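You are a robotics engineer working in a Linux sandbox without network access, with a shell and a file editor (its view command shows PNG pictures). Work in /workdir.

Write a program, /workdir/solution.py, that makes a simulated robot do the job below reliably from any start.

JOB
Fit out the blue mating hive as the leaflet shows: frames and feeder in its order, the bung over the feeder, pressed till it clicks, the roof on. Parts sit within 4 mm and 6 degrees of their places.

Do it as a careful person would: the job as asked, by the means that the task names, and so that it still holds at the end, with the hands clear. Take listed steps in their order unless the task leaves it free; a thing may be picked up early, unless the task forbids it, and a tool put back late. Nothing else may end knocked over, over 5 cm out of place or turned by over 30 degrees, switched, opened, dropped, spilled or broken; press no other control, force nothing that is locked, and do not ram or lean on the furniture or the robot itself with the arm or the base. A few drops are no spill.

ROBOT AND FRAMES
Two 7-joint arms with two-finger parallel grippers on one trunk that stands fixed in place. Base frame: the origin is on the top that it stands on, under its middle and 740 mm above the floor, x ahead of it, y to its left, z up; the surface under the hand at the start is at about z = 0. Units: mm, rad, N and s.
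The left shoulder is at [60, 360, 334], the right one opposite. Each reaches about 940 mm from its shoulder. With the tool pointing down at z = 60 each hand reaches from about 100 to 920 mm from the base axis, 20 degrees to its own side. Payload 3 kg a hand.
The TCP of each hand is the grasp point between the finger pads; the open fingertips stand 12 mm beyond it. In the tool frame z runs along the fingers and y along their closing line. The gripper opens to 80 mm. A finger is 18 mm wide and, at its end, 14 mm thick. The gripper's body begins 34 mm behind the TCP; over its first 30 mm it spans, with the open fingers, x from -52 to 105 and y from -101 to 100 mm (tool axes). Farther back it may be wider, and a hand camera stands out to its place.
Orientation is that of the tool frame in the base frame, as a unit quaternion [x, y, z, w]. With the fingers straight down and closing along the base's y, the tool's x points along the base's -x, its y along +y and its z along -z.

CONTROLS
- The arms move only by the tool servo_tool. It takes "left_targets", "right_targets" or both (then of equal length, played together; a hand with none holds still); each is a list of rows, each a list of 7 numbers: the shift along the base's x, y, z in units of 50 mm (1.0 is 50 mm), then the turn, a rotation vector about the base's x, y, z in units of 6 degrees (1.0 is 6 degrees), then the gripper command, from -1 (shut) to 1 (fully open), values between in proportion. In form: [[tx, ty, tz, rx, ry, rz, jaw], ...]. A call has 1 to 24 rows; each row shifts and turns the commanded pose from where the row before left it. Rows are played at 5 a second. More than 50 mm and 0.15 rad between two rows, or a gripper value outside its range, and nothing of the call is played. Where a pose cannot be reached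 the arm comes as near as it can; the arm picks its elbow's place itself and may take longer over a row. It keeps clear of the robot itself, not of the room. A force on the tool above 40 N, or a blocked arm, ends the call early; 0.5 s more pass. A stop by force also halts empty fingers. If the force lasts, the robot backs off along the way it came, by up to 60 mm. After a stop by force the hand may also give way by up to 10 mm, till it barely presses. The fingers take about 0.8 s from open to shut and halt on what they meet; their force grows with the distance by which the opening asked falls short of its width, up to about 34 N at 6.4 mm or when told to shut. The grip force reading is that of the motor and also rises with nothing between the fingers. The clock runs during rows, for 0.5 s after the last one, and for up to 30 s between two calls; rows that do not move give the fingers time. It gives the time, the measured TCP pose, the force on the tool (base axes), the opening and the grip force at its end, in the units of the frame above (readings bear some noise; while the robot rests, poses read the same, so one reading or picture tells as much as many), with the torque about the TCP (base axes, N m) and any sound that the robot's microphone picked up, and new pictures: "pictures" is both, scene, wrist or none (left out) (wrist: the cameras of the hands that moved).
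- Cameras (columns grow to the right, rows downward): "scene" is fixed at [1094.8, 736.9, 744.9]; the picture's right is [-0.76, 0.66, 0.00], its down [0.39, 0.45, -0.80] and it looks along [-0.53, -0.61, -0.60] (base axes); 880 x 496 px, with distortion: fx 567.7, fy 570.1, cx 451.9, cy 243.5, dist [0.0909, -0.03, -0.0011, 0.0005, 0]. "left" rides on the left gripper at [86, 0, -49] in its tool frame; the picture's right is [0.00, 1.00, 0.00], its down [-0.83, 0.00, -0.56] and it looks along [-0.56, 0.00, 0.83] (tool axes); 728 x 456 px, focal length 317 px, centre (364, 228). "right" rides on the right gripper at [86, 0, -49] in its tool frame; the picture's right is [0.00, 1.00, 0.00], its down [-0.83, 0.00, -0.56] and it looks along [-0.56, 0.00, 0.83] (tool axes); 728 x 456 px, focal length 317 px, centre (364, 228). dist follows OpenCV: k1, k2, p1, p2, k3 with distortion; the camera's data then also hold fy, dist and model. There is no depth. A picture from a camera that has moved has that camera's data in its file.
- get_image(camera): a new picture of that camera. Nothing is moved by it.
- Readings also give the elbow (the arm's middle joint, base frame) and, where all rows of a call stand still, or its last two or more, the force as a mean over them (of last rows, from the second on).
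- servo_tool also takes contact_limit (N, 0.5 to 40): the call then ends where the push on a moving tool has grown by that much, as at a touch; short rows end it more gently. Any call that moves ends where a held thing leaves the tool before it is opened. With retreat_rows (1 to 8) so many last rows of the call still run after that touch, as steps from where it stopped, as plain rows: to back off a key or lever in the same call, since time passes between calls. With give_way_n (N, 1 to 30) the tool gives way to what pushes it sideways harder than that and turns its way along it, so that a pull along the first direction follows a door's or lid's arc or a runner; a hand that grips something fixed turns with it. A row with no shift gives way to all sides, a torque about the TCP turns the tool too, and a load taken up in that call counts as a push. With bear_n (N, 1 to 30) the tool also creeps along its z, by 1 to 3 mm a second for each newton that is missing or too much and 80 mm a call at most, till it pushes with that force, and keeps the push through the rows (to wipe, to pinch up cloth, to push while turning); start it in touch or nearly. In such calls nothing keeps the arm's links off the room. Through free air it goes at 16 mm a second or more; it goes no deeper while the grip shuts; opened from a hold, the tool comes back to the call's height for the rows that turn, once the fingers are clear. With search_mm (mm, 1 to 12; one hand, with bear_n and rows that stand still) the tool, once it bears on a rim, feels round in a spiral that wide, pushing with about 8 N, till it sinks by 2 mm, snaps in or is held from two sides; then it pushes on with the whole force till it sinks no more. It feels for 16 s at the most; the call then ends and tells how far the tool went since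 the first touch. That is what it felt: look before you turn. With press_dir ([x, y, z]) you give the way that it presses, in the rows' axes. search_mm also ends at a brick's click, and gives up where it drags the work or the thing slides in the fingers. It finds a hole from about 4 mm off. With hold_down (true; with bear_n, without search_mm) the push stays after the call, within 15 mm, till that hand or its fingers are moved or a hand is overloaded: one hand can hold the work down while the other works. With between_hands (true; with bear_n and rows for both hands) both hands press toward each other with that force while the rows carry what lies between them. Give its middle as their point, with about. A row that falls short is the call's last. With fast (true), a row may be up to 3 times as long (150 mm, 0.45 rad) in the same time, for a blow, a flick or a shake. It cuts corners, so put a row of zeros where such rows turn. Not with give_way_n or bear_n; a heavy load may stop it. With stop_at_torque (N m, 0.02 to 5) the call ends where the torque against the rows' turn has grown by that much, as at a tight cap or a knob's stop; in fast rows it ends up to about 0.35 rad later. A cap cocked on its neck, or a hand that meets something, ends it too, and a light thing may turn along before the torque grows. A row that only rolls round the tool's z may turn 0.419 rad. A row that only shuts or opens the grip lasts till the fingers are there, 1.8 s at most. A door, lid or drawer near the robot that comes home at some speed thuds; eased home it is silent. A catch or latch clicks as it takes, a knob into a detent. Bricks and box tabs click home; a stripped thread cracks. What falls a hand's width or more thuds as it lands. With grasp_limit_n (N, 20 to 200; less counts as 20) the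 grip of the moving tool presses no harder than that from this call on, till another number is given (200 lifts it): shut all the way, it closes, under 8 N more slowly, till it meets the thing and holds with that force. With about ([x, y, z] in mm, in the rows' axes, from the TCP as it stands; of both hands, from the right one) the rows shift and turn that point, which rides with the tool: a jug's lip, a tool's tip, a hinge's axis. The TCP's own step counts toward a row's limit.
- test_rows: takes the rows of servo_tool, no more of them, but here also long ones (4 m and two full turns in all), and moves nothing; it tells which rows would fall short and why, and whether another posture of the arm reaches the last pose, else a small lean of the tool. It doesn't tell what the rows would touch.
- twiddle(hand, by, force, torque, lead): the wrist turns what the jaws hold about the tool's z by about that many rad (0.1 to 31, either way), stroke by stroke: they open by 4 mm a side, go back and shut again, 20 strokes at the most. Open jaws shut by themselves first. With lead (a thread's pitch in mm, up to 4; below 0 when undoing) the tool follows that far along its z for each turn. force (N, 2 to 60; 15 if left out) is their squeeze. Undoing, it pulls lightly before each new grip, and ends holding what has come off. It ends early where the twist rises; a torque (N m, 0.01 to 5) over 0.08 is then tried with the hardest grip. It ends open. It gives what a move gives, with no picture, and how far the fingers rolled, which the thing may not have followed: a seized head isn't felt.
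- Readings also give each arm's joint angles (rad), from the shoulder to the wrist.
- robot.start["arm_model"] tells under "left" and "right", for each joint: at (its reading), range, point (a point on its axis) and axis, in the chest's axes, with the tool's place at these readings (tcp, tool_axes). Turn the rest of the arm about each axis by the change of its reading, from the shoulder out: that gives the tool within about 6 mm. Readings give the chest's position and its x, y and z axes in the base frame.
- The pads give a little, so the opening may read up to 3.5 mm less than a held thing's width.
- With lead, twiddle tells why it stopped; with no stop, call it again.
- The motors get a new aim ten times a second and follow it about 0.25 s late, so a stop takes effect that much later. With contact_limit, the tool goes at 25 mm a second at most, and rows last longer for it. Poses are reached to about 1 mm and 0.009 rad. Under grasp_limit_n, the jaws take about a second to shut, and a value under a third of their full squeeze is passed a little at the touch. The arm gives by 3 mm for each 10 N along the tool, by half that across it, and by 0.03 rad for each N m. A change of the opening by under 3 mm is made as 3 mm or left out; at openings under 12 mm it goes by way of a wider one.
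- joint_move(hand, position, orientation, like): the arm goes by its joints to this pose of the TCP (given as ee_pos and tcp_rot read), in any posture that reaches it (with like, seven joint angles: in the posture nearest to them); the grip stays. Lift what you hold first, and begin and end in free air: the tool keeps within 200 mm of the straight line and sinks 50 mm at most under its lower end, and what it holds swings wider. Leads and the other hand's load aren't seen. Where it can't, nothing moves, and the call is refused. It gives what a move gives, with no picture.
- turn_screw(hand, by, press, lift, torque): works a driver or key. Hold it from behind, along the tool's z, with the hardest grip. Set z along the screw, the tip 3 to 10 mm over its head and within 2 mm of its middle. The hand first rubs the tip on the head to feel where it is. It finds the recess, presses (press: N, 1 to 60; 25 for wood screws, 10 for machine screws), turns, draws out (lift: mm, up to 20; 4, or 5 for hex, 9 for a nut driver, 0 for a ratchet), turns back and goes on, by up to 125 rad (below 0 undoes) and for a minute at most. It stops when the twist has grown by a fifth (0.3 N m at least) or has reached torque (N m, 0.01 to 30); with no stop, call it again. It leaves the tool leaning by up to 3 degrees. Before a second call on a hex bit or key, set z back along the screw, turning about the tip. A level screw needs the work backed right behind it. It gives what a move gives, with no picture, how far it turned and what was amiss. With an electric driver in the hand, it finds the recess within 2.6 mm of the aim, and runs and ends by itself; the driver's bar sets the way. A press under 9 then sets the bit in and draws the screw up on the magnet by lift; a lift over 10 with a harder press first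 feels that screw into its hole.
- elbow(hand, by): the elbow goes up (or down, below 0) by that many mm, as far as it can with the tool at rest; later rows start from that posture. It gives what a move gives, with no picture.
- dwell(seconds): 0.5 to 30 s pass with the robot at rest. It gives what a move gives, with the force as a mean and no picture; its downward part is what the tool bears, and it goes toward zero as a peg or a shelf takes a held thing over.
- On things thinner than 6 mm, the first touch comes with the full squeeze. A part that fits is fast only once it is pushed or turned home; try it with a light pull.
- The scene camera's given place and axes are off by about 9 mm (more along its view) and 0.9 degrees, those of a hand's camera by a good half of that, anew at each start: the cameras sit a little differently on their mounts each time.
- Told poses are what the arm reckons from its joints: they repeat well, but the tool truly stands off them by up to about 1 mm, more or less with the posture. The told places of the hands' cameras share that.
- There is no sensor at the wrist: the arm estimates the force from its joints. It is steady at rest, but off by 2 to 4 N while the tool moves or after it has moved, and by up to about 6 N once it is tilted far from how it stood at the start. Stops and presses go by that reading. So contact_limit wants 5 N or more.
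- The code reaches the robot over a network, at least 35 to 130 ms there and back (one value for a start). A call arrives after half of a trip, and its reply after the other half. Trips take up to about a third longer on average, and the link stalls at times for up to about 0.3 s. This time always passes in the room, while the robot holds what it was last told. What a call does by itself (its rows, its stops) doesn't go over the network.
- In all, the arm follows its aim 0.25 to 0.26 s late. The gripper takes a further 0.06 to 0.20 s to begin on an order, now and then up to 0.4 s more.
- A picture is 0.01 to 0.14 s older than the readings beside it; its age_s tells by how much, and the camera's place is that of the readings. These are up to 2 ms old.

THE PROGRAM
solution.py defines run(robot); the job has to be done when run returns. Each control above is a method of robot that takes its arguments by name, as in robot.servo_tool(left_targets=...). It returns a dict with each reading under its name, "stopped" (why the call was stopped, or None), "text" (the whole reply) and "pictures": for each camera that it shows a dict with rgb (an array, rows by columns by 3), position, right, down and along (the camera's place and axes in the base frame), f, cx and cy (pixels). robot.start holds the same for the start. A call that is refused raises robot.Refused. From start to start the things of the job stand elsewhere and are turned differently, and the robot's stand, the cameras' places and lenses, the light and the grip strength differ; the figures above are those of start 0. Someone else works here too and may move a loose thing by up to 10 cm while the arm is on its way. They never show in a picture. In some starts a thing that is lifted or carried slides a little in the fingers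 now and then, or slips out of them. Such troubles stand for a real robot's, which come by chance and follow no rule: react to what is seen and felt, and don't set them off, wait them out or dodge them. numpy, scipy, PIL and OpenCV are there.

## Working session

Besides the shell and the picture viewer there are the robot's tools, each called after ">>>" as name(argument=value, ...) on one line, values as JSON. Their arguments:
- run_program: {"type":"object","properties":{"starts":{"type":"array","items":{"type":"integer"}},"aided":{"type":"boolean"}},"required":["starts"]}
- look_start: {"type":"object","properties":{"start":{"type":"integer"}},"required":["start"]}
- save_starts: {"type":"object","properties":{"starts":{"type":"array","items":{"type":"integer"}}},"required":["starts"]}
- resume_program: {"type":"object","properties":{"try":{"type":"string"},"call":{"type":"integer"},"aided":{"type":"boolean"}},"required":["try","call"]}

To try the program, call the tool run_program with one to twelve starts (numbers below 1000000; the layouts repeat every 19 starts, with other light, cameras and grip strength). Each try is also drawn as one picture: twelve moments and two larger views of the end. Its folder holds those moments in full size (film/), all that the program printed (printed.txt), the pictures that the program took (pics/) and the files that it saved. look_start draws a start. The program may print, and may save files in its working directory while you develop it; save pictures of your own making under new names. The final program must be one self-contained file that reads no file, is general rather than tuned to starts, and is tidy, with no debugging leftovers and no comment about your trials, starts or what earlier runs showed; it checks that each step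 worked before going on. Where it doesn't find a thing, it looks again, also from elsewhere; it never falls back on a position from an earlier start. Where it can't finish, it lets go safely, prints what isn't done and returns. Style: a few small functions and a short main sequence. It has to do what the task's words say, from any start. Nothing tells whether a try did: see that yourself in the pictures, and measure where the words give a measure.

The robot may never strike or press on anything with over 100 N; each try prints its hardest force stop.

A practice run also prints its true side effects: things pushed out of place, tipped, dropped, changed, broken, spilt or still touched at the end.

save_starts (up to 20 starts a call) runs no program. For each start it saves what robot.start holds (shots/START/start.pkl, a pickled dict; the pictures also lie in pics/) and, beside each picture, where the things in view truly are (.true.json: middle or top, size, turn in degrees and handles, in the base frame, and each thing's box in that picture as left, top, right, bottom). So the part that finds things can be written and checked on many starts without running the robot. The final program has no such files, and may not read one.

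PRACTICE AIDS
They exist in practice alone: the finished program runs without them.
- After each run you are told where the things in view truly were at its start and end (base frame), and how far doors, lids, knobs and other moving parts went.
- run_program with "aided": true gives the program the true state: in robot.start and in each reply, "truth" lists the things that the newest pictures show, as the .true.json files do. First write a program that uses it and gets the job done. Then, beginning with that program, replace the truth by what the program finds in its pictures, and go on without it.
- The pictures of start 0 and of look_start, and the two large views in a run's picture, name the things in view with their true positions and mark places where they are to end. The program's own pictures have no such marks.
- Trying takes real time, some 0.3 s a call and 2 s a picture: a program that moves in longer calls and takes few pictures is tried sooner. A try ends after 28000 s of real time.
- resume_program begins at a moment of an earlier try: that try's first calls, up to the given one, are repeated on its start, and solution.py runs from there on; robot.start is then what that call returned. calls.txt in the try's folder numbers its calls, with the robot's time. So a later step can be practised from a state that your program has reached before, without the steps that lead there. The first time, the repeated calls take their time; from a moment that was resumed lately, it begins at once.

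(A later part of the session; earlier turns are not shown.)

```bash
cd /workdir; cat src/s3_see.py
```

```text
# ---------------------------------------------------------------- seeing

# The ranges of log(red / green), log(blue / green) and log(green).
COLOURS = {'blue': [(-.7, .08), (-.22, .7), (2, 6)], 'white': [(-.04, .2), (-.32, .05), (4.9, 6)],
           'red': [(.72, 2), (-.5, 0), (2, 6)], 'orange': [(.56, 1.5), (-2, -.55), (3, 6)],
           'yellow': [(0, .28), (-1.6, -.55), (4.6, 6)], 'green': [(-1.5, -.25), (-1.6, -.35), (2, 6)],
           'brown': [(.28, .65), (-.54, -.05), (2, 4.5)], 'wood': [(.28, .62), (-1, -.48), (3.5, 6)],
           'metal': [(-.1, .27), (-.44, .1), (2, 6)]}


def likeness(rgb, colour):
    """0 to 1 for each pixel: how well it suits the named colour."""
    r, g, b = np.moveaxis(np.log(rgb + 6), -1, 0)
    fits = [np.clip(1 + np.minimum(value - low, high - value) / fade, 0, 1)
            for value, (low, high), fade in zip((r - g, b - g, g), COLOURS[colour], (.08, .12, .3))]
    return fits[0] * fits[1] * fits[2]


class View:
    """One picture of a hand camera, with the poses of the tool and of the camera (eye)."""

    def __init__(self, picture, tool_pose, mount, opening, slack=(.5, .15)):
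        self.rgb, self.slack = picture['rgb'].astype(np.float32), slack
        self.focus, self.centre = picture['f'], np.array([picture['cx'], picture['cy']]) - .5
        self.tool, self.eye = tool_pose, tool_pose @ mount
        self.area = (180, 760), (self.eye[1, 3] - 560, self.eye[1, 3] + 560)
        self.fingers = [(FINGER, tool_pose @ pose(yaw=turn) @ pose(y=opening / 2)) for turn in (0, 180)]

    def project(self, points, eye):
        local = apply(inv(eye), points)
        return local[..., :2] / np.maximum(local[..., 2:], 1) * self.focus + self.centre

    def inside(self, pixels):
        return ((pixels > 4) & (pixels < np.array(self.rgb.shape[1::-1]) - 5)).all(-1)

    def sample(self, pixels):
        pixels = pixels.astype(np.float32)
        return cv2.remap(self.rgb, pixels[..., 0], pixels[..., 1], cv2.INTER_LINEAR, None, cv2.BORDER_REPLICATE)

    def shows(self, points, eye, blockers):
        """Which of the points are in the picture and hidden by nothing."""
        shown = self.inside(self.project(points, eye)) & ((points - eye[:3, 3]) @ eye[:3, 2] > 20)
        limit = 1 - .8 / norm(points - eye[:3, 3], axis=1)
        for shape, T in [*blockers, *self.fingers]:
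            shown[shown] = shape.entry(T, eye[:3, 3], points[shown]) > limit[shown]
        return shown


def visible_edges(view, eye, shape, T, blockers):
    """The shape's edge points that this view should show: index, pixel, outward normal, on the outline."""
    points = apply(T, shape.points)
    index = np.flatnonzero(view.shows(points, eye, [(shape, T), *blockers]))
    points = points[index]
    pixels = view.project(points, eye)
    along = view.project(points + shape.tangents[index] @ T[:3, :3].T, eye) - pixels
    grain = norm(points - eye[:3, 3], axis=1) / view.focus
    normals = along @ [[0, 1], [-1, 0]] / (norm(along, axis=1, keepdims=True) + 1e-9)
    aside = normals @ eye[:3, :2].T * .7 * grain[:, None]
    before, behind = [np.isfinite(shape.entry(T, eye[:3, 3], points + s * aside, shape.outlined)) for s in (1, -1)]
    normals[before] *= -1
    outline = before != behind
    use = np.where(shape.marked[index], before & behind, outline) & (norm(along, axis=1) * grain > .25)
    return index[use], pixels[use], normals[use], outline[use]


def match_edges(view, eye, shape, T, blockers, reach):
    """Pairs model edge points with picture edges up to reach pixels off: index, pixel, normal, score.

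    Also counts the points that were looked for.
    """
    index, pixels, normals, outline = visible_edges(view, eye, shape, T, blockers)
    if not len(index):
        return index, pixels, normals, np.zeros(0), 0
    offsets = np.arange(-2 * reach - 8, 2 * reach + 9) / 2
    across = pixels[:, None] + offsets[:, None] * normals[:, None]
    along = (normals @ [[0, 1], [-1, 0]])[:, None]
    profile = sum(view.sample(across + s * along) for s in (-1.5, 0, 1.5)) / 3
    change = norm(profile[:, 4:] - profile[:, :-4], axis=2)
    before, step, after = change[:, 3:-5], change[:, 4:-4], change[:, 5:-3]
    contrast = step / (norm(profile[:, 6:-6], axis=2) + 60)
    suits = likeness(profile, shape.colour)
    border = np.where(outline[:, None], suits[:, 1:-11] * (1 - suits[:, 11:-1]), 0)
    score = np.sqrt(contrast) * (.25 + border) * np.exp(-(offsets[6:-6] / reach) ** 2)
    score *= (step >= before) & (step > after) & (contrast > .035)
    pick = np.arange(len(index)), score.argmax(1)
    bend = np.minimum(before[pick] - 2 * step[pick] + after[pick], -1e-6)
    shift = offsets[6:-6][pick[1]] + .25 * (before[pick] - after[pick]) / bend
    found = score[pick] > 0
    return index[found], (pixels + shift[:, None] * normals)[found], normals[found], score[pick][found], len(index)


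def solve(residuals, sigma, start, softness):
    """Robust least squares for parameters that have a zero-mean prior of the given spread."""
    x = start.copy()
    r = residuals(x)
    J = np.array([(residuals(x + 1e-3 * e) - r) / 1e-3 for e in np.eye(len(x))]).T
    for _ in range(5):
        weighted = J.T / (1 + (r / softness) ** 2) ** 2 / (2 * softness) ** 2
        x -= np.linalg.solve(weighted @ J + np.diag(sigma ** -2.), weighted @ r + x / sigma ** 2)
        r = residuals(x)
    return x


@dataclass
class Guess:
    """A shape near the pose T, uncertain by sigma along and about the axes of a pivot."""
    shape: Shape
    T: np.ndarray
    sigma: tuple
    pivot: np.ndarray = None
    found: int = 0
    sought: int = 0
    score: float = 0

    def moved(self, step):
        pivot = self.T if self.pivot is None else self.pivot
        return pivot @ twist(step) @ inv(pivot) @ self.T

    @property
    def support(self):
        """The share of its edges that were found."""
        return self.found / (self.sought + 5)

    @property
    def clarity(self):
        """How plainly its edges show, by their contrast and colour."""
        return self.score / (self.sought + 5)


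def fit(views, guesses, blockers=(), reaches=(8, 5, 3, 2)):
    """Moves the guesses onto the pictures' edges; returns how the camera moved within its slack."""
    spreads = [np.repeat(views[0].slack, 3)] + [np.repeat((.3, .06), 3) / (1 if len(views) > 1 else 100)] * len(views)
    sigma = np.concatenate(spreads + [g.sigma for g in guesses])
    x = np.zeros(len(sigma))

    def unpack(x):
        shared, *steps = x.reshape(-1, 6)
        return ([v.eye @ twist(shared) @ twist(s) for v, s in zip(views, steps)],
                [g.moved(s) for g, s in zip(guesses, steps[len(views):])])

    def errors(x):
        eyes, poses = unpack(x)
        return [((views[i].project(apply(poses[j], guesses[j].shape.points[index]), eyes[i]) - pixels) * normals).sum(1)
                for (i, j), (index, pixels, normals, *_) in matches.items()]

    for reach in reaches:
        eyes, poses = unpack(x)
        placed = [(g.shape, T) for g, T in zip(guesses, poses)]
        matches = {(i, j): match_edges(views[i], eyes[i], *placed[j], [*placed[:j], *placed[j + 1:], *blockers], reach)
                   for i, j in product(range(len(views)), range(len(guesses)))}
        x = solve(lambda x: np.concatenate(errors(x)), sigma, x, reach / 2.5)
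    for ((_, j), (*_, scores, sought)), error in zip(matches.items(), errors(x)):
        guesses[j].found += (abs(error) < 1).sum()
        guesses[j].score += scores[abs(error) < 1].sum()
        guesses[j].sought += sought
    for guess, T in zip(guesses, unpack(x)[1]):
        guess.T = T
    return twist(x[:6])


@cache
def top_probes(shape):
    """Points on the shape's upper edges with their directions, and points on its upper faces."""
    on_top = (abs(shape.tops(shape.points * .998) - shape.points[:, 2]) < 1) | shape.marked
    edges = np.flatnonzero(on_top & (shape.points[:, 2] > shape.tops(shape.points * 1.002) - 1)
                           & (abs(shape.tangents[:, 2]) < .5))
    edges = edges[::max(1, len(edges) // 70)]
    faces = np.random.default_rng(0).uniform(shape.corners.min(0), shape.corners.max(0), (600, 3))
    faces[:, 2] = shape.tops(faces)
    faces = faces[np.isfinite(faces[:, 2])][:40]
    return shape.points[edges], np.arctan2(shape.tangents[edges, 1], shape.tangents[edges, 0]), faces


def rectified(view, xs, ys, z, colour):
    """Maps of a level plane: how well each cell suits an edge in 12 directions, and the colour."""
    pixels = view.project(np.stack(np.broadcast_arrays(xs[:, None], ys, z), -1), view.eye)
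    flat = view.sample(pixels)
    dx, dy = np.gradient(np.log(flat + 25), axis=(0, 1))
    xx, xy, yy = [(a * b).sum(2) for a, b in ((dx, dx), (dx, dy), (dy, dy))]
    shown = view.inside(pixels)
    even, odd = [cv2.blur(m * shown / (xx + yy + .02), (2, 2)) for m in (yy - xx, -2 * xy)]
    maps = [even * np.cos(a) + odd * np.sin(a) for a in np.arange(12) * np.pi / 6]
    return np.float32(maps + [likeness(flat, colour) * shown])


def search(view, shape, z, area, turn, count):
    """The likeliest poses of an upright shape at height z in an area; it repeats after the given turn."""
    cell = 1.6 + shape.radius / 80
    pad = int(shape.radius / cell) + 2
    xs, ys = [np.arange(low - pad * cell, high + pad * cell, cell) for low, high in area]
    edges, directions, faces = top_probes(shape)
    probes = np.vstack([edges, faces])
    levels, layers = np.unique(((probes[:, 2] - probes[:, 2].max()) / 6).round(), return_inverse=True)
    maps = [rectified(view, xs, ys, z + probes[layers == k, 2].mean(), shape.colour) for k in range(len(levels))]
    rows, columns = len(xs) - 2 * pad, len(ys) - 2 * pad
    best, best_yaw = np.zeros((2, rows, columns), np.float32)
    for yaw in np.arange(0, turn, np.degrees(1.6 * cell / shape.radius)):
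        cells = (apply(pose(yaw=yaw), probes)[:, :2] / cell).round().astype(int) + pad
        kinds = np.r_[((np.degrees(directions) + yaw) / 15).round().astype(int) % 12, [12] * len(faces)]
        sums = np.zeros((2, rows, columns), np.float32)
        for layer, kind, (i, j) in zip(layers, kinds, cells):
            sums[kind // 12] += maps[layer][kind, i:i + rows, j:j + columns]
        score = sums[0] * abs(sums[0]) * (sums[1] + 10)
        best_yaw[score > best] = yaw
        best = np.maximum(best, score)
    peaks = np.argwhere((best == cv2.dilate(best, np.ones((7, 7)))) & (best > .25 * best.max()))
    peaks = peaks[np.argsort(-best[tuple(peaks.T)])[:count]]
    return [pose(xs[i + pad], ys[j + pad], z, best_yaw[i, j]) for i, j in peaks]


def tint(view, shape, T, blockers):
    """How well the upper faces of a shape at T have its colour, as far as they are seen."""
    points = apply(T, top_probes(shape)[2])
    points = points[view.shows(points, view.eye, [(shape, T), *blockers])]
    if not len(points):
        return 0.
    return likeness(view.sample(view.project(points, view.eye)[None]), shape.colour).mean()


def covered_table(views, blockers, area):
    """The points of the table in an area that no view shows as bare wood, as far as they are seen."""
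    cells = np.mgrid[slice(*area[0], 3), slice(*area[1], 3), :1][..., 0].transpose(1, 2, 0).astype(float)
    seen, bare = np.zeros((2, *cells.shape[:2]), bool)
    for view in views:
        shown = view.shows(cells.reshape(-1, 3), view.eye, blockers).reshape(seen.shape)
        red, _, blue = np.moveaxis(np.log(view.sample(view.project(cells, view.eye)) + 6), -1, 0)
        seen |= shown
        bare |= shown & (red - blue > .7 * np.percentile((red - blue)[shown], 75)) if shown.any() else False
    return cells[cv2.morphologyEx(np.uint8(seen & ~bare), cv2.MORPH_OPEN, np.ones((5, 5))) > 0]
```

```bash
cd /workdir; cat src/s4_arm.py
```

```text
# ---------------------------------------------------------------- moving

POSTURE = [0, 0, 0, 2.2, 0, 1, 0]    # joint angles with the elbow up


class Arm:
    """One arm with its camera. All moves start from T, the pose that it last read."""

    def __init__(self, robot, name):
        self.robot, self.name, self.side = robot, name, 1 if name == 'left' else -1
        self.shoulder = np.array([60, 360 * self.side, 334])
        self.home = self.post(30, 480)
        self.jaw, self.load, self.handle, self.clicked = 1., None, None, False
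        self.read(robot.start)
        picture = robot.start['pictures'][name]
        eye = pose(*picture['position'])
        eye[:3, :3] = Rotation.from_matrix(np.transpose([picture[k] for k in ('right', 'down', 'along')])).as_matrix()
        self.mount, self.slack = inv(self.T) @ eye, (8, .6)

    def read(self, reply):
        self.opening, self.joints = reply[f'{self.name}_gripper_width'], reply[f'{self.name}_joint angles']
        self.clicked |= any(sound in str(reply.get('heard')) for sound in ('snap', 'click'))
        self.T = pose(*reply[f'{self.name}_ee_pos'])
        self.T[:3, :3] = Rotation.from_quat(reply[f'{self.name}_tcp_rot']).as_matrix()

    def look(self):
        picture = self.robot.get_image(camera=self.name)['pictures'][self.name]
        return View(picture, self.T, self.mount, self.opening, self.slack)

    def bearing(self, point):
        return np.degrees(np.arctan2(point[1] - self.shoulder[1], point[0] - self.shoulder[0]))

    def easy_yaw(self, point):
        """The yaw that puts the last joint in the middle of its range."""
        return self.bearing(point) - 45 * self.side

    def ease(self, T):
        """How far a pose lies within the arm's reach (mm) and the wrist's range (degrees)."""
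        x, y, z = apply(inv(T), self.shoulder)
        span = np.hypot(np.hypot(x, y) - 88, z + 207)
        return min(708 - span, span - 185, 160 - abs(wrap(tool_angles(T)[0] - self.easy_yaw(T[:3, 3]))))

    def wrist(self, T):
        """Points on the wrist, which stands out from the tool's axis toward the shoulder."""
        x, y, _ = apply(inv(T), self.shoulder)
        return apply(T @ pose(z=-207, yaw=np.degrees(np.arctan2(y, x))), WRIST.points)

    def post(self, outward, distance):
        """A pose high above all things, at an angle and a distance from the shoulder."""
        return pose(*self.shoulder[:2], 0, outward * self.side) @ tool(distance, 0, 450, -45 * self.side)

    def aimed(self, target, distance, yaw, lean):
        """The pose from which the camera looks at a point."""
        T = tool(0, 0, 0, yaw, lean)
        T[:3, 3] = target - apply(T @ self.mount, [0, 0, distance])
        return T

    def line(self, start, goal, step, turn=8.):
        """Poses from start to goal; large turns go the way that the wrist can follow."""
        first, last = tool_angles(start), tool_angles(goal)
        change = wrap(last[0] - first[0])
        if abs(change) > 15:
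            now = self.bearing(self.T[:3, 3]) + self.side * np.degrees(self.joints[6])
            easy = self.easy_yaw(goal[:3, 3])
            change = easy + wrap(last[0] - easy) - now - wrap(first[0] - now)
        begin = np.r_[start[:3, 3], first]
        way = np.r_[goal[:3, 3] - start[:3, 3], change, last[1:] - first[1:]]
        count = int(max(norm(way[:3]) / step, abs(way[3:]).sum() / turn)) + 1
        return [tool(*(begin + way * k / count)) for k in range(1, count + 1)]

    def play(self, poses, **options):
        """Goes through the poses; tells whether nothing stopped it."""
        rows = [[*(step_between(A, B) / np.repeat((50, 6), 3)).tolist(), self.jaw]
                for A, B in zip([self.T, *poses], poses)]
        for k in range(0, len(rows), 24):
            reply = self.robot.servo_tool(**{f'{self.name}_targets': rows[k:k + 24]}, **options)
            self.read(reply)
            if self.load and self.opening < self.handle.width - 4:
                part, self.load = self.load, None
                part.put(part.T)
                part.astray = True
                raise Setback(f'the {part.name} slipped out')
            if reply['stopped']:
                return False
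        return True

    def follow(self, poses, **options):
        if not self.play([*poses, poses[-1]], **options) or not close(self.T, poses[-1], 15, 5):
            raise Setback(f'the {self.name} arm was held up')

    def move(self, goal, step=30):
        self.follow(self.line(self.T, goal, step))

    def feel(self, goal, step, force=9):
        """Moves in short steps till the goal or a touch; tells how far it is from the goal."""
        self.play(self.line(self.T, goal, step), contact_limit=force)
        return norm(goal[:3, 3] - self.T[:3, 3])

    def untwist(self):
        """Brings the joints into their usual posture; the tool ends where it is."""
        with suppress(self.robot.Refused):
            self.read(self.robot.joint_move(hand=self.name, position=self.T[:3, 3].tolist(), like=POSTURE,
                                            orientation=Rotation.from_matrix(self.T[:3, :3]).as_quat().tolist()))

    def set_opening(self, opening):
        self.jaw = opening / 40 - 1

    def fingers(self, opening):
        self.set_opening(opening)
        if not self.play([self.T]):    # a stop by force halts them
            self.play([self.T])

    def travel(self, goal, kit):
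        """Goes up, across at the least height that clears all things, and down."""
        part = self.load
        load = [apply(part.local @ pose(z=-z), np.r_[part.shape.points, part.shape.corners])
                for z in (0, .7 * part.droop)] if part else []
        points = np.vstack([HAND.points, finger_points(self.opening), *load])
        sweep = [self.T, *self.line(self.T, goal, 18, 6)]

        def over(poses, height):
            return [raised(T, max(0, height - T[2, 3])) for T in poses]

        def clear(height):
            swept = np.vstack([np.r_[apply(T, points), self.wrist(T)] for T in over(sweep, height)])
            return swept[:, 2].min() > 22 and kit.room(swept, part) > 16

        step, turn = (45, 8) if part else (60, 14)
        across = over([self.T, *self.line(self.T, goal, step, turn)], bisect(range(500), False, key=clear))
        self.follow([*self.line(self.T, across[0], step), *across, across[-1], *self.line(across[-1], goal, 35)],
                    fast=not part)


def finger_points(opening):
    return np.vstack([apply(pose(yaw=turn) @ pose(y=opening / 2), FINGERTIP.points) for turn in (0, 180)])
```

```bash
cd /workdir; cat src/s5_job.py
```

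```text
# ---------------------------------------------------------------- finding things

LOOSE = (5, 5, 2, 1, 1, 5)            # spreads of a pose: of a thing that was roughly seen,
ASKEW = (5, 5, 4, 7, 7, 5)            # of one that may lean on something,
STANDING = (8, 8, .2, .05, .05, 3)    # of the hive on the table,
KNOWN = (2, 2, .6, .12, .12, .8)      # of a thing that was seen from near by,
PLACED = (1.5, 1, 1.5, 1, 1, 3)       # of a part that was let go in its host,
HELD = (1.5, .1, 1, .15, 1, .12)      # and of a part between the fingers, in the tool's axes
NEAR, FAR = (8, 5, 3, 2), (22, 14, 8, 5, 3, 2)
LOOKOUTS = [(x, y, 470) for x in (540, 400) for y in (150, 520, -250)]


class Bench:
    """Both arms and the kit. One arm works at a time; the other waits at its side."""

    def __init__(self, robot):
        self.arms = [Arm(robot, 'left'), Arm(robot, 'right')]
        self.kit = Kit()

    def park(self, arm):
        """Takes a hand aside in a wide arc, on which the upper arm stays upright and clear of the leaflet."""
        if not close(arm.T, arm.home, 30, 30):
            arm.travel(arm.post(0, 520), self.kit)
            arm.travel(arm.home, self.kit)

    def send(self, arm, goal):
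        """Takes an empty hand to a pose; an arm that was parked or is twisted first gets its usual posture."""
        self.park(self.arms[arm is self.arms[0]])
        if close(arm.T, arm.home, 30, 30) or abs(arm.joints[0]) > 1.7:
            arm.travel(arm.post(0, np.clip(norm(goal[:2, 3] - arm.shoulder[:2]), 400, 550)), self.kit)
            arm.untwist()
        arm.travel(goal, self.kit)

    def look_down(self, x, y, distance=380, arm=None):
        """A view of a place on the table from above."""
        arm = arm or self.arms[int(y < -60)]
        poses = [arm.aimed((x, y, 0), distance, yaw, lean) for lean in (30, 15, 0) for yaw in (0, -60 * arm.side)]
        arm.set_opening(80)
        self.send(arm, max(poses, key=lambda T: min(arm.ease(T), 15)))
        return arm.look()


def best(marked):
    return max(marked, key=lambda pair: pair[0], default=(0, None))


def rate(kit, views, thing, T, sigma=LOOSE, reaches=(5, 3, 2)):
    """Fits a thing near the pose T; gives a mark from 0 to 1 and the fitted pose."""
    (shape, lie), blockers = thing.form(T), kit.placed(thing)
    guess = Guess(shape, T @ inv(lie), sigma)
    fit(views, [guess], blockers, reaches)
    if any(norm(at[:3, 3] - guess.T[:3, 3]) < 8 and other.colour == shape.colour for other, at in blockers):
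        return 0, T
    probes = apply(guess.T, top_probes(shape)[0])
    looks = [(1 + tint(view, shape, guess.T, blockers)) / 2
             * min(1, .5 + .6 * view.shows(probes, view.eye, blockers).mean()) for view in views]
    return guess.support * np.mean(looks), guess.T @ lie


def candidates(kit, view, thing):
    """Poses at which a thing that stands on its mat may be in this view."""
    if thing in kit.frames[:-1]:
        return [kit.frames[-1].T @ pose(40 * k) for k in range(-5, 6)]
    heights = [thing.floor + error for error in ((0, -12, 12) if view.slack[0] > 1 else (0,))]
    found = [T for z in heights for T in search(view, thing.shape, z, view.area, thing.turn, 5)]
    if thing is kit.stand:
        for T in search(view, BUNG, kit.bung.floor, view.area, 1, 3):
            found += search(view, STAND, 0, T[:2, 3:] + (-60, 60), 360, 2)
    if thing in (kit.stand, kit.crown):
        found += [T @ pose(yaw=180) for T in found]
    if thing is kit.bung:
        found.append(kit.stand.T @ pose(-50, 0, thing.floor))
    return found


def spot(kit, views, thing):
    return best(rate(kit, [view], thing, T) for view in views for T in candidates(kit, view, thing))


def look_again(bench, T):
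    """A view of a place from one side."""
    x, y, z = T[:3, 3]
    return bench.look_down(x, y + 110 * np.sign(y - 200), 360)


def find(bench, thing, views):
    """Finds a thing in the given views or from other places; a doubtful match gets a closer look."""
    for views in chain([views], ([bench.look_down(*place)] for place in LOOKOUTS)):
        mark, T = spot(bench.kit, views, thing)
        if .45 < mark < .74:
            again, other = spot(bench.kit, [look_again(bench, T)], thing)
            mark, T = (mark + again) / 2 + .12 if again and close(T, other, 6, 360) else again, other
        if mark > .66:
            return thing.put(T)
    raise Setback(f'the {thing.name} is not to be seen')


def sightings(kit, view, part, place):
    """The best matches for a part that may lie in any way, on the table or on things, about a place."""
    area = np.reshape(place[:2], (2, 1)) + (-200, 200)
    found = [part.T, part.flat(), *(part.outside(seat, 0) for seat in part.seats())]
    found += search(view, part.shape, part.floor, area, part.turn, 4)
    for (shape, lie), ground in product(part.forms(), (5, 60, 158)):
        turn = part.turn if shape is part.shape else 360
        found += [T @ lie for T in search(view, shape, ground - shape.corners[:, 2].min(), area, turn, 3)]
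    if part is kit.crown:
        found += [T @ pose(yaw=180) for T in found]
    matches = sorted((rate(kit, [view], part, T) for T in found), key=lambda match: -match[0])
    of_each_form = {part.form(T)[0]: (mark, T) for mark, T in matches[:2:-1]}
    return [*matches[:3], *of_each_form.values()]


def triangulate(kit, views, part, starts):
    """Fits a part in views from two sides, which tell how high it lies and how it leans."""
    mark, T = best(rate(kit, views, part, T, LOOSE, reaches) for T in starts for reaches in (NEAR, FAR))
    mark, middle = mark + .04, part.shape.middle
    starts = [*starts, T @ pose(*middle, pitch=180) @ pose(*-middle)]
    for _ in range(2):
        pivot = pose(*apply(T, middle))
        tipped = [pivot @ pose(pitch=pitch, roll=roll) @ inv(pivot) @ T
                  for pitch, roll in ((0, 0), (18, 0), (-18, 0), (0, 18), (0, -18))]
        mark, T = best([(mark, T), *(rate(kit, views, part, T, ASKEW, (12, *NEAR)) for T in [*tipped, *starts])])
        starts = []
    return mark, T


def track_down(bench, part):
    """Finds a part that was moved or has fallen: where it was last known to be, else all over the table."""
    for place, enough in zip([part.T[:2, 3], *LOOKOUTS], chain([.65], repeat(.73))):
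        first = bench.look_down(*place)
        matches = sightings(bench.kit, first, part, place)
        mark, T = matches[0]
        if mark > .4:
            second = look_again(bench, T)
            matches += sightings(bench.kit, second, part, T[:2, 3])
            mark, T = triangulate(bench.kit, [first, second], part, [T for _, T in matches])
        if mark > enough:
            part.astray = False
            return part.put(unspun(T) if part.turn == 1 else T)
    raise Setback(f'the {part.name} is not to be seen')


def measure(kit, view, thing, starts, sigma=LOOSE):
    """Fits a thing that is expected near one of these poses; gives the share of its edges found and the pose."""
    fits, shifts = [], [(0, 0, NEAR), (0, 0, FAR), (7, 0, NEAR), (-7, 0, NEAR), (0, 7, NEAR), (0, -7, NEAR)]
    for (x, y, reaches), T in product(shifts, starts):
        guess = Guess(thing.shape, pose(x, y) @ T, sigma, pose(*T[:3, 3]))
        fit([view], [guess], kit.placed(thing), reaches)
        fits.append((guess.support + guess.clarity, guess))
        if guess.support > .85 and len(fits) > len(starts):
            break
    guess = best(fits)[1]
    return guess.support, guess.T


def refresh(bench, thing, arm=None):
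    """Measures a thing that lies flat anew."""
    view = bench.look_down(*thing.T[:2, 3], 420, arm)
    support, T = measure(bench.kit, view, thing, [thing.flat()], STANDING)
    if support > .65:
        thing.put(T)
    else:
        find(bench, thing, [view])


def calibrate(bench, arm, overview):
    """Measures how the camera truly sits on the hand, from views of the hive from several sides."""
    hive, views = bench.kit.hive, [overview]
    middle = apply(hive.T, [0, 0, 100])
    for turn, wish in ((90, 0), (0, 25), (-90, -5)):
        poses = [arm.aimed(middle, 320, arm.easy_yaw(middle) + turn * arm.side, lean)
                 for lean in sorted(range(-25, 45, 5), key=lambda lean: abs(lean - wish))]
        bench.send(arm, max(poses, key=lambda T: min(arm.ease(T), 25)))
        views.append(arm.look())

    def trial(offset, turn):
        mount = arm.mount @ pose(z=offset[2])
        for view in views:
            view.eye = view.tool @ mount
        guess = Guess(hive.shape, pose(*hive.T[:2, 3] + offset[:2], hive.floor, heading(hive.T) + turn), STANDING)
        mount = mount @ fit(views, [guess], reaches=(16, 10, 6, 4, 3, 2))
        return 2 * guess.found - guess.sought, (guess, mount)

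    spread = np.diag([9, 9, 14])
    for offsets in ([(0, 0, 0)], [*spread, *-spread], [*spread, *-spread]):
        guess, arm.mount = best(trial(offset, turn) for offset in offsets for turn in (0, 180))[1]
        hive.put(guess.T)
        if guess.support > .85:
            break
    if guess.support < .7:
        raise Setback(f'the {arm.name} camera could not be calibrated')
    overview.eye = overview.tool @ arm.mount
    arm.slack = overview.slack = (.5, .15)


def survey(bench):
    """Calibrates both cameras and finds all things."""
    kit, views = bench.kit, []
    for arm, y in zip(bench.arms[::-1], (-230, 340)):
        arm.travel(arm.aimed((510, y, 0), 540, 0, 30), kit)
        views.append(arm.look())
    find(bench, kit.hive, views)
    for arm, view in zip(bench.arms[::-1], views):
        calibrate(bench, arm, view)
    for thing in (kit.stand, kit.frames[-1], *kit.parts):
        if thing.local is None:
            find(bench, thing, views)
    kit.mat = apply(kit.slide.T, SLIDE.middle)[:2]
    for frame in kit.frames:
        kit.things.append(Thing('rack', RACK_BAY, 0, 180))
        kit.things[-1].put(frame.T)


# ---------------------------------------------------------------- taking and putting

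def room_about(kit, part, points):
    """How far points keep from other things. Over a fallen part the hand leans far, so it also shuns the leaflet."""
    return min(kit.room(points, part), 30 if part.upright() else (points @ (1, 0, .33)).min() - 340)


def hand_room(kit, part, handle, T):
    """How much room the hand has at this pose; the fingers need less than its body."""
    body, tips = apply(T, HAND.points), apply(T, finger_points(handle.opening))
    return min(room_about(kit, part, body), kit.room(tips, part) + 8, body[:, 2].min() - 10, tilt(T) - 115)


def canted(angle):
    """A sideways tilt of the tool about its pads."""
    return pose(z=8) @ pose(roll=angle) @ pose(z=-8)


def levelled(T):
    """The tool turned so that it closes along a level line; a part that leans sideways follows the fingers."""
    return T @ canted(tool_angles(T)[2])


def plan(bench, part, handles, goals):
    """The best way to take a part to one of the goals, each a list of poses: (arm, handle, hold, cant), its index."""
    kit, choices = bench.kit, []
    handles = [handle for handle in handles if (handle.fallen or part.shape) is part.form(part.T)[0]]
    for handle, (dislike, hold) in ((handle, hold) for handle in handles for hold in handle.holds()):
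        starts = {cant: levelled(part.T @ hold) @ canted(cant) for cant in handle.cants}
        rooms = {cant: hand_room(kit, part, handle, T) for cant, T in starts.items()}
        cant = max(rooms, key=lambda cant: min(rooms[cant], 7) - abs(cant) / 20)
        start = starts[cant]
        for k, goal in enumerate(goals if rooms[cant] > (0 if handle.fallen else 3) else []):
            room = min(rooms[cant], *(hand_room(kit, part, handle, T @ hold) for T in goal))
            way = step_between(part.T, goal[0])
            for arm in bench.arms if room > -4 else []:
                poses = start, raised(start, 60), *(T @ hold for T in goal)
                ease = min(min(arm.ease(T), 2 * room_about(kit, part, arm.wrist(T)) - 12) for T in poses)
                mark = 2 * min(room, 14) + min(ease, 30) - dislike - (norm(way[:2]) + norm(way[3:])) / 30
                if ease > 0:
                    choices.append((mark + 5 * (arm.side > 0), ((arm, handle, hold, canted(cant)), k)))
    return best(choices)[1]


def confirm(bench, arm, part):
    """Measures a part from close by; tells whether it is about where it was expected."""
    view, expected = arm.look(), part.T
    starts = [expected, part.flat()] if part.upright() else [expected]
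    support, T = measure(bench.kit, view, part, starts)
    if support < .7:
        support, T = best([(support + .05, T), measure(bench.kit, view, part, starts, ASKEW)])
    if support < .6:
        track_down(bench, part)
        return False
    part.put(T @ pose(yaw=heading(inv(T) @ expected)) if part.turn == 1 else T)
    return close(expected, part.T, 12, 8)


def reach_down(arm, grasp):
    """Lowers the open fingers; tells whether they got there. Fingertips near the ground may land on a mat's edge."""
    arm.move(raised(grasp, 35))
    return arm.feel(grasp, 5) < (9 if 0 < arm.handle.tips[2] < 3 else 3)


def take(bench, part, arm, handle, hold, cant):
    """Takes a part and lifts it; tells False where it has been moved."""
    arm.handle, arm.clicked = handle, False
    arm.set_opening(handle.opening)
    bench.send(arm, raised(levelled(part.T @ hold) @ cant, 60))
    if not confirm(bench, arm, part):
        return False
    grasp = levelled(part.T @ hold) @ cant
    if not any(reach_down(arm, grasp @ pose(y=aside)) for aside in (0, 1.5, -1.5)):
        arm.move(raised(arm.T, 50))
        raise Setback(f'something is in the way of the {part.name}')
    arm.fingers(0)
    if abs(arm.opening - handle.width + .5) > 2.5:
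        let_go(arm)
        raise Setback(f'the fingers missed the {part.name}')
    if part.home is None or handle.fallen or part.T[2, 3] < part.floor + 25:
        part.home = part.T
    arm.load = part
    part.put(arm.T @ centred(inv(arm.T @ inv(cant)) @ part.T, hold), arm)
    arm.follow([raised(arm.T, 5), *arm.line(raised(arm.T, 10), raised(levelled(arm.T), 24), 15, 6)])
    return True


def centred(grip, hold):
    """The part's pose in the tool's axes once the fingers have shut and squared it."""
    x, _, z, _, pitch, _ = step_between(np.eye(4), grip @ hold)
    return pose(x, 0, z, pitch=pitch) @ inv(hold)


def release(arm):
    if arm.load:
        arm.load.put(arm.load.T)
        arm.load = None
    arm.fingers(arm.handle.opening)


def let_go(arm):
    """Opens the fingers and lifts the hand off the part."""
    release(arm)
    arm.move(raised(arm.T, 60) @ pose(z=-10))


def set_down(bench, arm, part, goal):
    """Stands the held part at a pose, or on what it meets there."""
    target = goal @ inv(part.local)
    arm.travel(raised(target, 25 + part.droop), bench.kit)
    above = arm.feel(raised(target, -1), 2.5, 7)
    if part.droop and above > 6:    # it hangs nose down, and lies flat as it is drawn backward
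        arm.feel(pose(*goal[:3, 1] * -above) @ target, 2, 15)
    let_go(arm)


def shift(bench, part, *choices):
    """Lays a part at one of the poses in the first of these lists that has one within reach."""
    for _ in range(3):
        plans = ((plan(bench, part, part.handles, [[T] for T in goals]), goals) for goals in choices)
        (grip, k), goals = next((found for found in plans if found[0]), ((None, None), None))
        if not grip:
            break
        if take(bench, part, *grip):
            return set_down(bench, grip[0], part, goals[k])
    raise Setback(f'the {part.name} cannot be taken')


def free_places(kit, part, turn, yaws):
    """Poses for a part that is turned like this: on the slide's mat or, while that is taken, on the crown board."""
    spots = [(*kit.mat + (0, aside), 10) for aside in (0, 45, 90)]
    if part is not kit.slide and kit.slide.parent is None:
        spots = apply(kit.crown.T, [(-85, 0, 8), (75, 0, 8)])
    poses = (pose(*spot, yaw) @ part.shape.lying(turn) for spot, yaw in product(spots, yaws))
    return [T for T in poses if kit.room(apply(raised(T, 8), part.shape.points), part) > 5]


def stand_up(bench, part):
    """Turns a fallen part upright, or from its back on its side. Where room is short, it is only brought out."""
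    lie = part.form(part.T)[1]
    turn = (90 if tilt(lie) > 120 else 0) - tilt(lie)
    turned = (free_places(bench.kit, part, pose(pitch=turn + rest) @ lie, range(0, 360, 30)) for rest in (0, 15))
    moved = (free_places(bench.kit, part, lie, yaws) for yaws in ((0, -45, -90), range(45, 226, 45)))
    shift(bench, part, *turned, *moved)
    track_down(bench, part)


# ---------------------------------------------------------------- fitting

NUDGES = [(0, 0, 0), (.5, .8, 1), (-.5, -.8, -1), (-1, 1.2, 2), (1, -1.2, -2)]


def along_bar(view, frame):
    """The pose of a held frame, which may be gripped farther along its bar than was reckoned."""
    guesses = [Guess(frame.shape, view.tool @ pose(x) @ frame.local, HELD, view.tool) for x in (0, 3, -3, 6, -6)]
    for guess in guesses:
        fit([view], [guess], (), (12, *NEAR))
    plainest = max(guesses, key=lambda guess: guess.clarity)
    return plainest.T if plainest.support > .55 and plainest.clarity > 1.06 * guesses[0].clarity else frame.T


def line_up(kit, arm, part):
    """Measures the held part and its host in one picture; tells whether the host is where it was."""
    view, trials = arm.look(), []
    start = along_bar(view, part) if part in kit.frames and part.distance(part.seat) < 50 else part.T
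    for sunk, looser in ((0, 1), (3, 1.5), (6, 1.5), (0, 4)):
        held = Guess(part.shape, raised(start, -sunk), np.multiply(HELD, looser), arm.T)
        host = Guess(part.host.shape, part.host.flat(), np.multiply(KNOWN, (looser, looser, 1, 1, 1, looser)))
        fit([view], [held, host], kit.placed(part, part.host), FAR if looser > 2 else (12, *NEAR))
        trials.append((held.support + host.support - looser / 25, (held, host)))
        if min(held.support, host.support) > .78:
            break
    held, host = best(trials)[1]
    if held.support < .53:
        arm.move(raised(arm.T, 40))
        raise Setback(f'the {part.name} has shifted in the fingers')
    part.put(held.T, arm)
    if host.support > .55:
        part.host.put(host.T, part.host.parent)
    return host.support > .55 or host.sought < 30


def enter_corner_first(arm, part, seat):
    """Lowers one corner of a snug board into its host, draws it into the host's corner and levels it."""
    corner = pose(*part.shape.corners.max(0)[:2])
    steps = (-3, 13, 2, 4), (-3, 3, 2, 4), (2.5, 3, 2, 4), (2.5, 3, 0, 4), (2.5, 3, 0, 0), (1, -1, 0, 0)
    poses = [part.outside(seat, height) @ corner @ pose(aside, aside, 0, 0, pitch, -roll) @ inv(part.local @ corner)
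             for aside, height, pitch, roll in steps]
    arm.move(poses[0])
    arm.play([T for A, B in pairwise(poses) for T in [*arm.line(A, B, 2.5, 1), B]], contact_limit=14)


def enter_straight(arm, part, seat, nudge):
    """Moves the part in along its way, aside by the nudge; a peg that meets the rim feels round for its hole."""
    def target(distance):
        aside = part.host.T[:3, :3] @ (nudge * (1 - np.abs(part.way)))
        return pose(*aside) @ part.outside(seat, distance) @ inv(part.local)

    arm.move(target(part.stops[1] - 3))
    arm.feel(target(max(part.depth - 8, part.short, 1)), 1.8, 8)
    if part.peg and part.distance(seat) > part.depth - 3:
        arm.play([arm.T] * 3, bear_n=8, search_mm=3, press_dir=[0, 0, -1])
        return
    for force in (9, 12):
        if part.short + 1.5 < part.distance(seat) < part.depth - 3:
            arm.feel(target(part.short - .5), 4 if part.depth > 30 else 1.5, force)


def insert(kit, arm, part, seat):
    """Brings the held part to its seat; where it is blocked, it backs off and lines up anew."""
    far, near = part.stops
    arm.travel(part.outside(seat, far) @ inv(part.local), kit)
    for nudge in NUDGES if line_up(kit, arm, part) else []:
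        arm.move(part.outside(seat, near) @ inv(part.local), 20)
        line_up(kit, arm, part)
        if part is kit.crown:
            enter_corner_first(arm, part, seat)
        else:
            enter_straight(arm, part, seat, nudge)
        if arm.clicked or part.distance(seat) < part.short + (2.5 if part.short else 4.5):
            return
    arm.move(part.outside(seat, far) @ inv(part.local), 20)
    raise Setback(f'the {part.name} does not find its seat')


def press(arm, bung, seat):
    """Presses the held bung down and lets go of it; tells whether it clicked."""
    arm.play([arm.T] * 8, bear_n=30, press_dir=[0, 0, -1])
    for step in (1, 2):
        if not arm.clicked:
            arm.play(arm.line(arm.T, raised(arm.T, -16), step))
    with suppress(Setback):    # after a press the hand ends lower than it aims
        let_go(arm)
    if arm.clicked:
        bung.put(bung.outside(seat, 0), bung.host)
    return arm.clicked


def push_home(bench, part, arm=None):
    """Pushes the end of a part's handle with the shut fingertips."""
    touch = raised(tool(0, part.shape.corners[:, 1].min() - 12, 2.5, 90, part.handles[0].leans[0]), 15)
    start = part.outside(part.seat, part.distance(part.seat) + 8) @ touch
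    if arm:
        release(arm)
        arm.move(start)
    else:
        arm = max(bench.arms, key=lambda arm: arm.ease(start))
        bench.send(arm, start)
    arm.fingers(0)
    arm.feel(part.outside(part.seat, -1) @ touch, 2, 12)
    arm.move(pose(*part.host.T[:3, :3] @ part.way * 10) @ arm.T)
    arm.move(raised(arm.T, 60))
    return seated(bench.kit, arm, part, part.seat)


def seated(kit, arm, part, seat):
    """Looks whether the part sits in its seat, and notes where it is."""
    view, guesses = arm.look(), []
    for distance in (0, 5, 10):
        own, host = Guess(part.shape, part.outside(seat, distance), PLACED), Guess(part.host.shape, part.host.T, KNOWN)
        fit([view], [own, host], kit.placed(part, part.host))
        guesses.append((own.support - distance / 150, (own, host)))
    own, host = best(guesses)[1]
    part.put(own.T)
    if own.support < .55:
        raise Setback(f'the {part.name} is not seen in its place')
    if host.support > .55:
        part.host.put(host.T, part.host.parent)
    return part.settle(3 if host.support > .55 else 8)


def clear_front(bench):
    """Makes room for the slide: the hive's front turned outward, the block on the crown board."""
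    kit = bench.kit
    hive, block, slide, crown = kit.hive, kit.block, kit.slide, kit.crown
    lane = np.mgrid[-85:86:10, -290:-100:10, 15:16].reshape(3, -1).T
    needed = np.vstack([lane, apply(block.seat @ pose(y=-block.short) @ block.hold(), HAND.points)])
    if abs(wrap(heading(hive.T) - 90)) > 20 or kit.room(apply(hive.T, needed), hive, block, slide) < -4:
        y = hive.T[1, 3]
        views = [bench.look_down(450, y + side, 450) for side in (-150, 120)]
        covered = covered_table(views, kit.placed(), ((270, 540), (y - 290, y + 290)))
        hand = apply(slide.T @ next(slide.handles[1].holds())[1], HAND.points)

        def free(T):
            room = min(kit.room(apply(T, needed), hive, block, slide) + 8, 3 * hive.shape.gap(T, covered),
                       kit.room(apply(T, hive.shape.corners), hive), hive.shape.gap(T, hand))
            return room - norm(T[:2, 3] - (400, y)) / 100

        places = (pose(x, y + dy, 0, 90) for x in range(360, 421, 5) for dy in range(-120, 121, 4))
        shift(bench, hive, [max(places, key=free)])
        refresh(bench, hive)
    if block.shape.gap(block.T, apply(hive.T, lane)) < 5:
        refresh(bench, crown)
        shift(bench, block, free_places(kit, block, block.form(block.T)[1], [90]))


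def plan_fitting(bench, part):
    goals = [[part.outside(seat, d) for d in (part.stops[0], part.short)] for seat in part.seats()]
    return plan(bench, part, part.handles[:1], goals)


def make_ready(bench, part):
    """Lays a part on the slide's mat, turned so that it can be taken with the hold that fits it in."""
    now, places = part.T, []
    for T in free_places(bench.kit, part, pose(), range(0, 181, 15)):
        part.put(T)
        if plan_fitting(bench, part):
            places.append(T)
    part.put(now)
    shift(bench, part, places)


def install(bench, part):
    """Takes a part to its seat and tells whether it sits there; False also where it was only made ready."""
    kit = bench.kit
    if part is not kit.bung and part.settle():
        return True
    if not part.upright():
        return stand_up(bench, part)
    if part.short:
        distance = part.distance(part.seat)
        if distance < part.depth - 3 and close(part.T, part.outside(part.seat, distance), 5, 8):
            return push_home(bench, part)
    if part is kit.slide:
        clear_front(bench)
    choice = plan_fitting(bench, part)
    if not choice and part.short:
        return make_ready(bench, part)
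    if not choice:
        raise Setback(f'the {part.name} cannot be taken')
    grip, k = choice
    arm, seat = grip[0], part.seats()[k]
    if part is kit.roof:
        refresh(bench, kit.hive, arm)
    if not take(bench, part, *grip):
        return False
    insert(kit, arm, part, seat)
    if part.short:
        return push_home(bench, part, arm)
    if part is kit.bung:
        return press(arm, part, seat)
    let_go(arm)
    return seated(kit, arm, part, seat)


def put_back(bench):
    """Stands what the hands hold where it was taken from or, failing that, on what lies beneath it."""
    for arm in bench.arms:
        if arm.load:
            with suppress(Setback):
                set_down(bench, arm, arm.load, arm.load.home)
        if arm.load:
            arm.feel(raised(arm.T, 15 - arm.T[2, 3]), 4, 7)
            let_go(arm)


def attempt(bench, part):
    """Installs a part; after a setback it looks for the hive and the part again and starts anew."""
    kit, troubles = bench.kit, Counter()
    for _ in range(10):
        try:
            if part.astray:
                put_back(bench)
                refresh(bench, kit.hive)
                for stray in filter(lambda other: other.astray, kit.parts[::-1]):
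                    track_down(bench, stray)
            if install(bench, part):
                return
        except Setback as trouble:
            troubles[str(trouble)] += 1
            if troubles[str(trouble)] > 3:
                raise
            print(f'Trying again, as {trouble}.')
            part.astray = True
    raise Setback(f'the {part.name} would not go into its place')


def run(robot):
    bench = Bench(robot)
    to_do = list(bench.kit.parts)
    try:
        survey(bench)
        while to_do:
            attempt(bench, to_do[0])
            to_do.pop(0)
    except (Setback, robot.Refused) as trouble:
        print(f'Stopped, as {trouble}. Not fitted:', ', '.join(part.name for part in to_do))
    with suppress(Setback, robot.Refused):
        put_back(bench)
        for arm in bench.arms:
            bench.park(arm)
```

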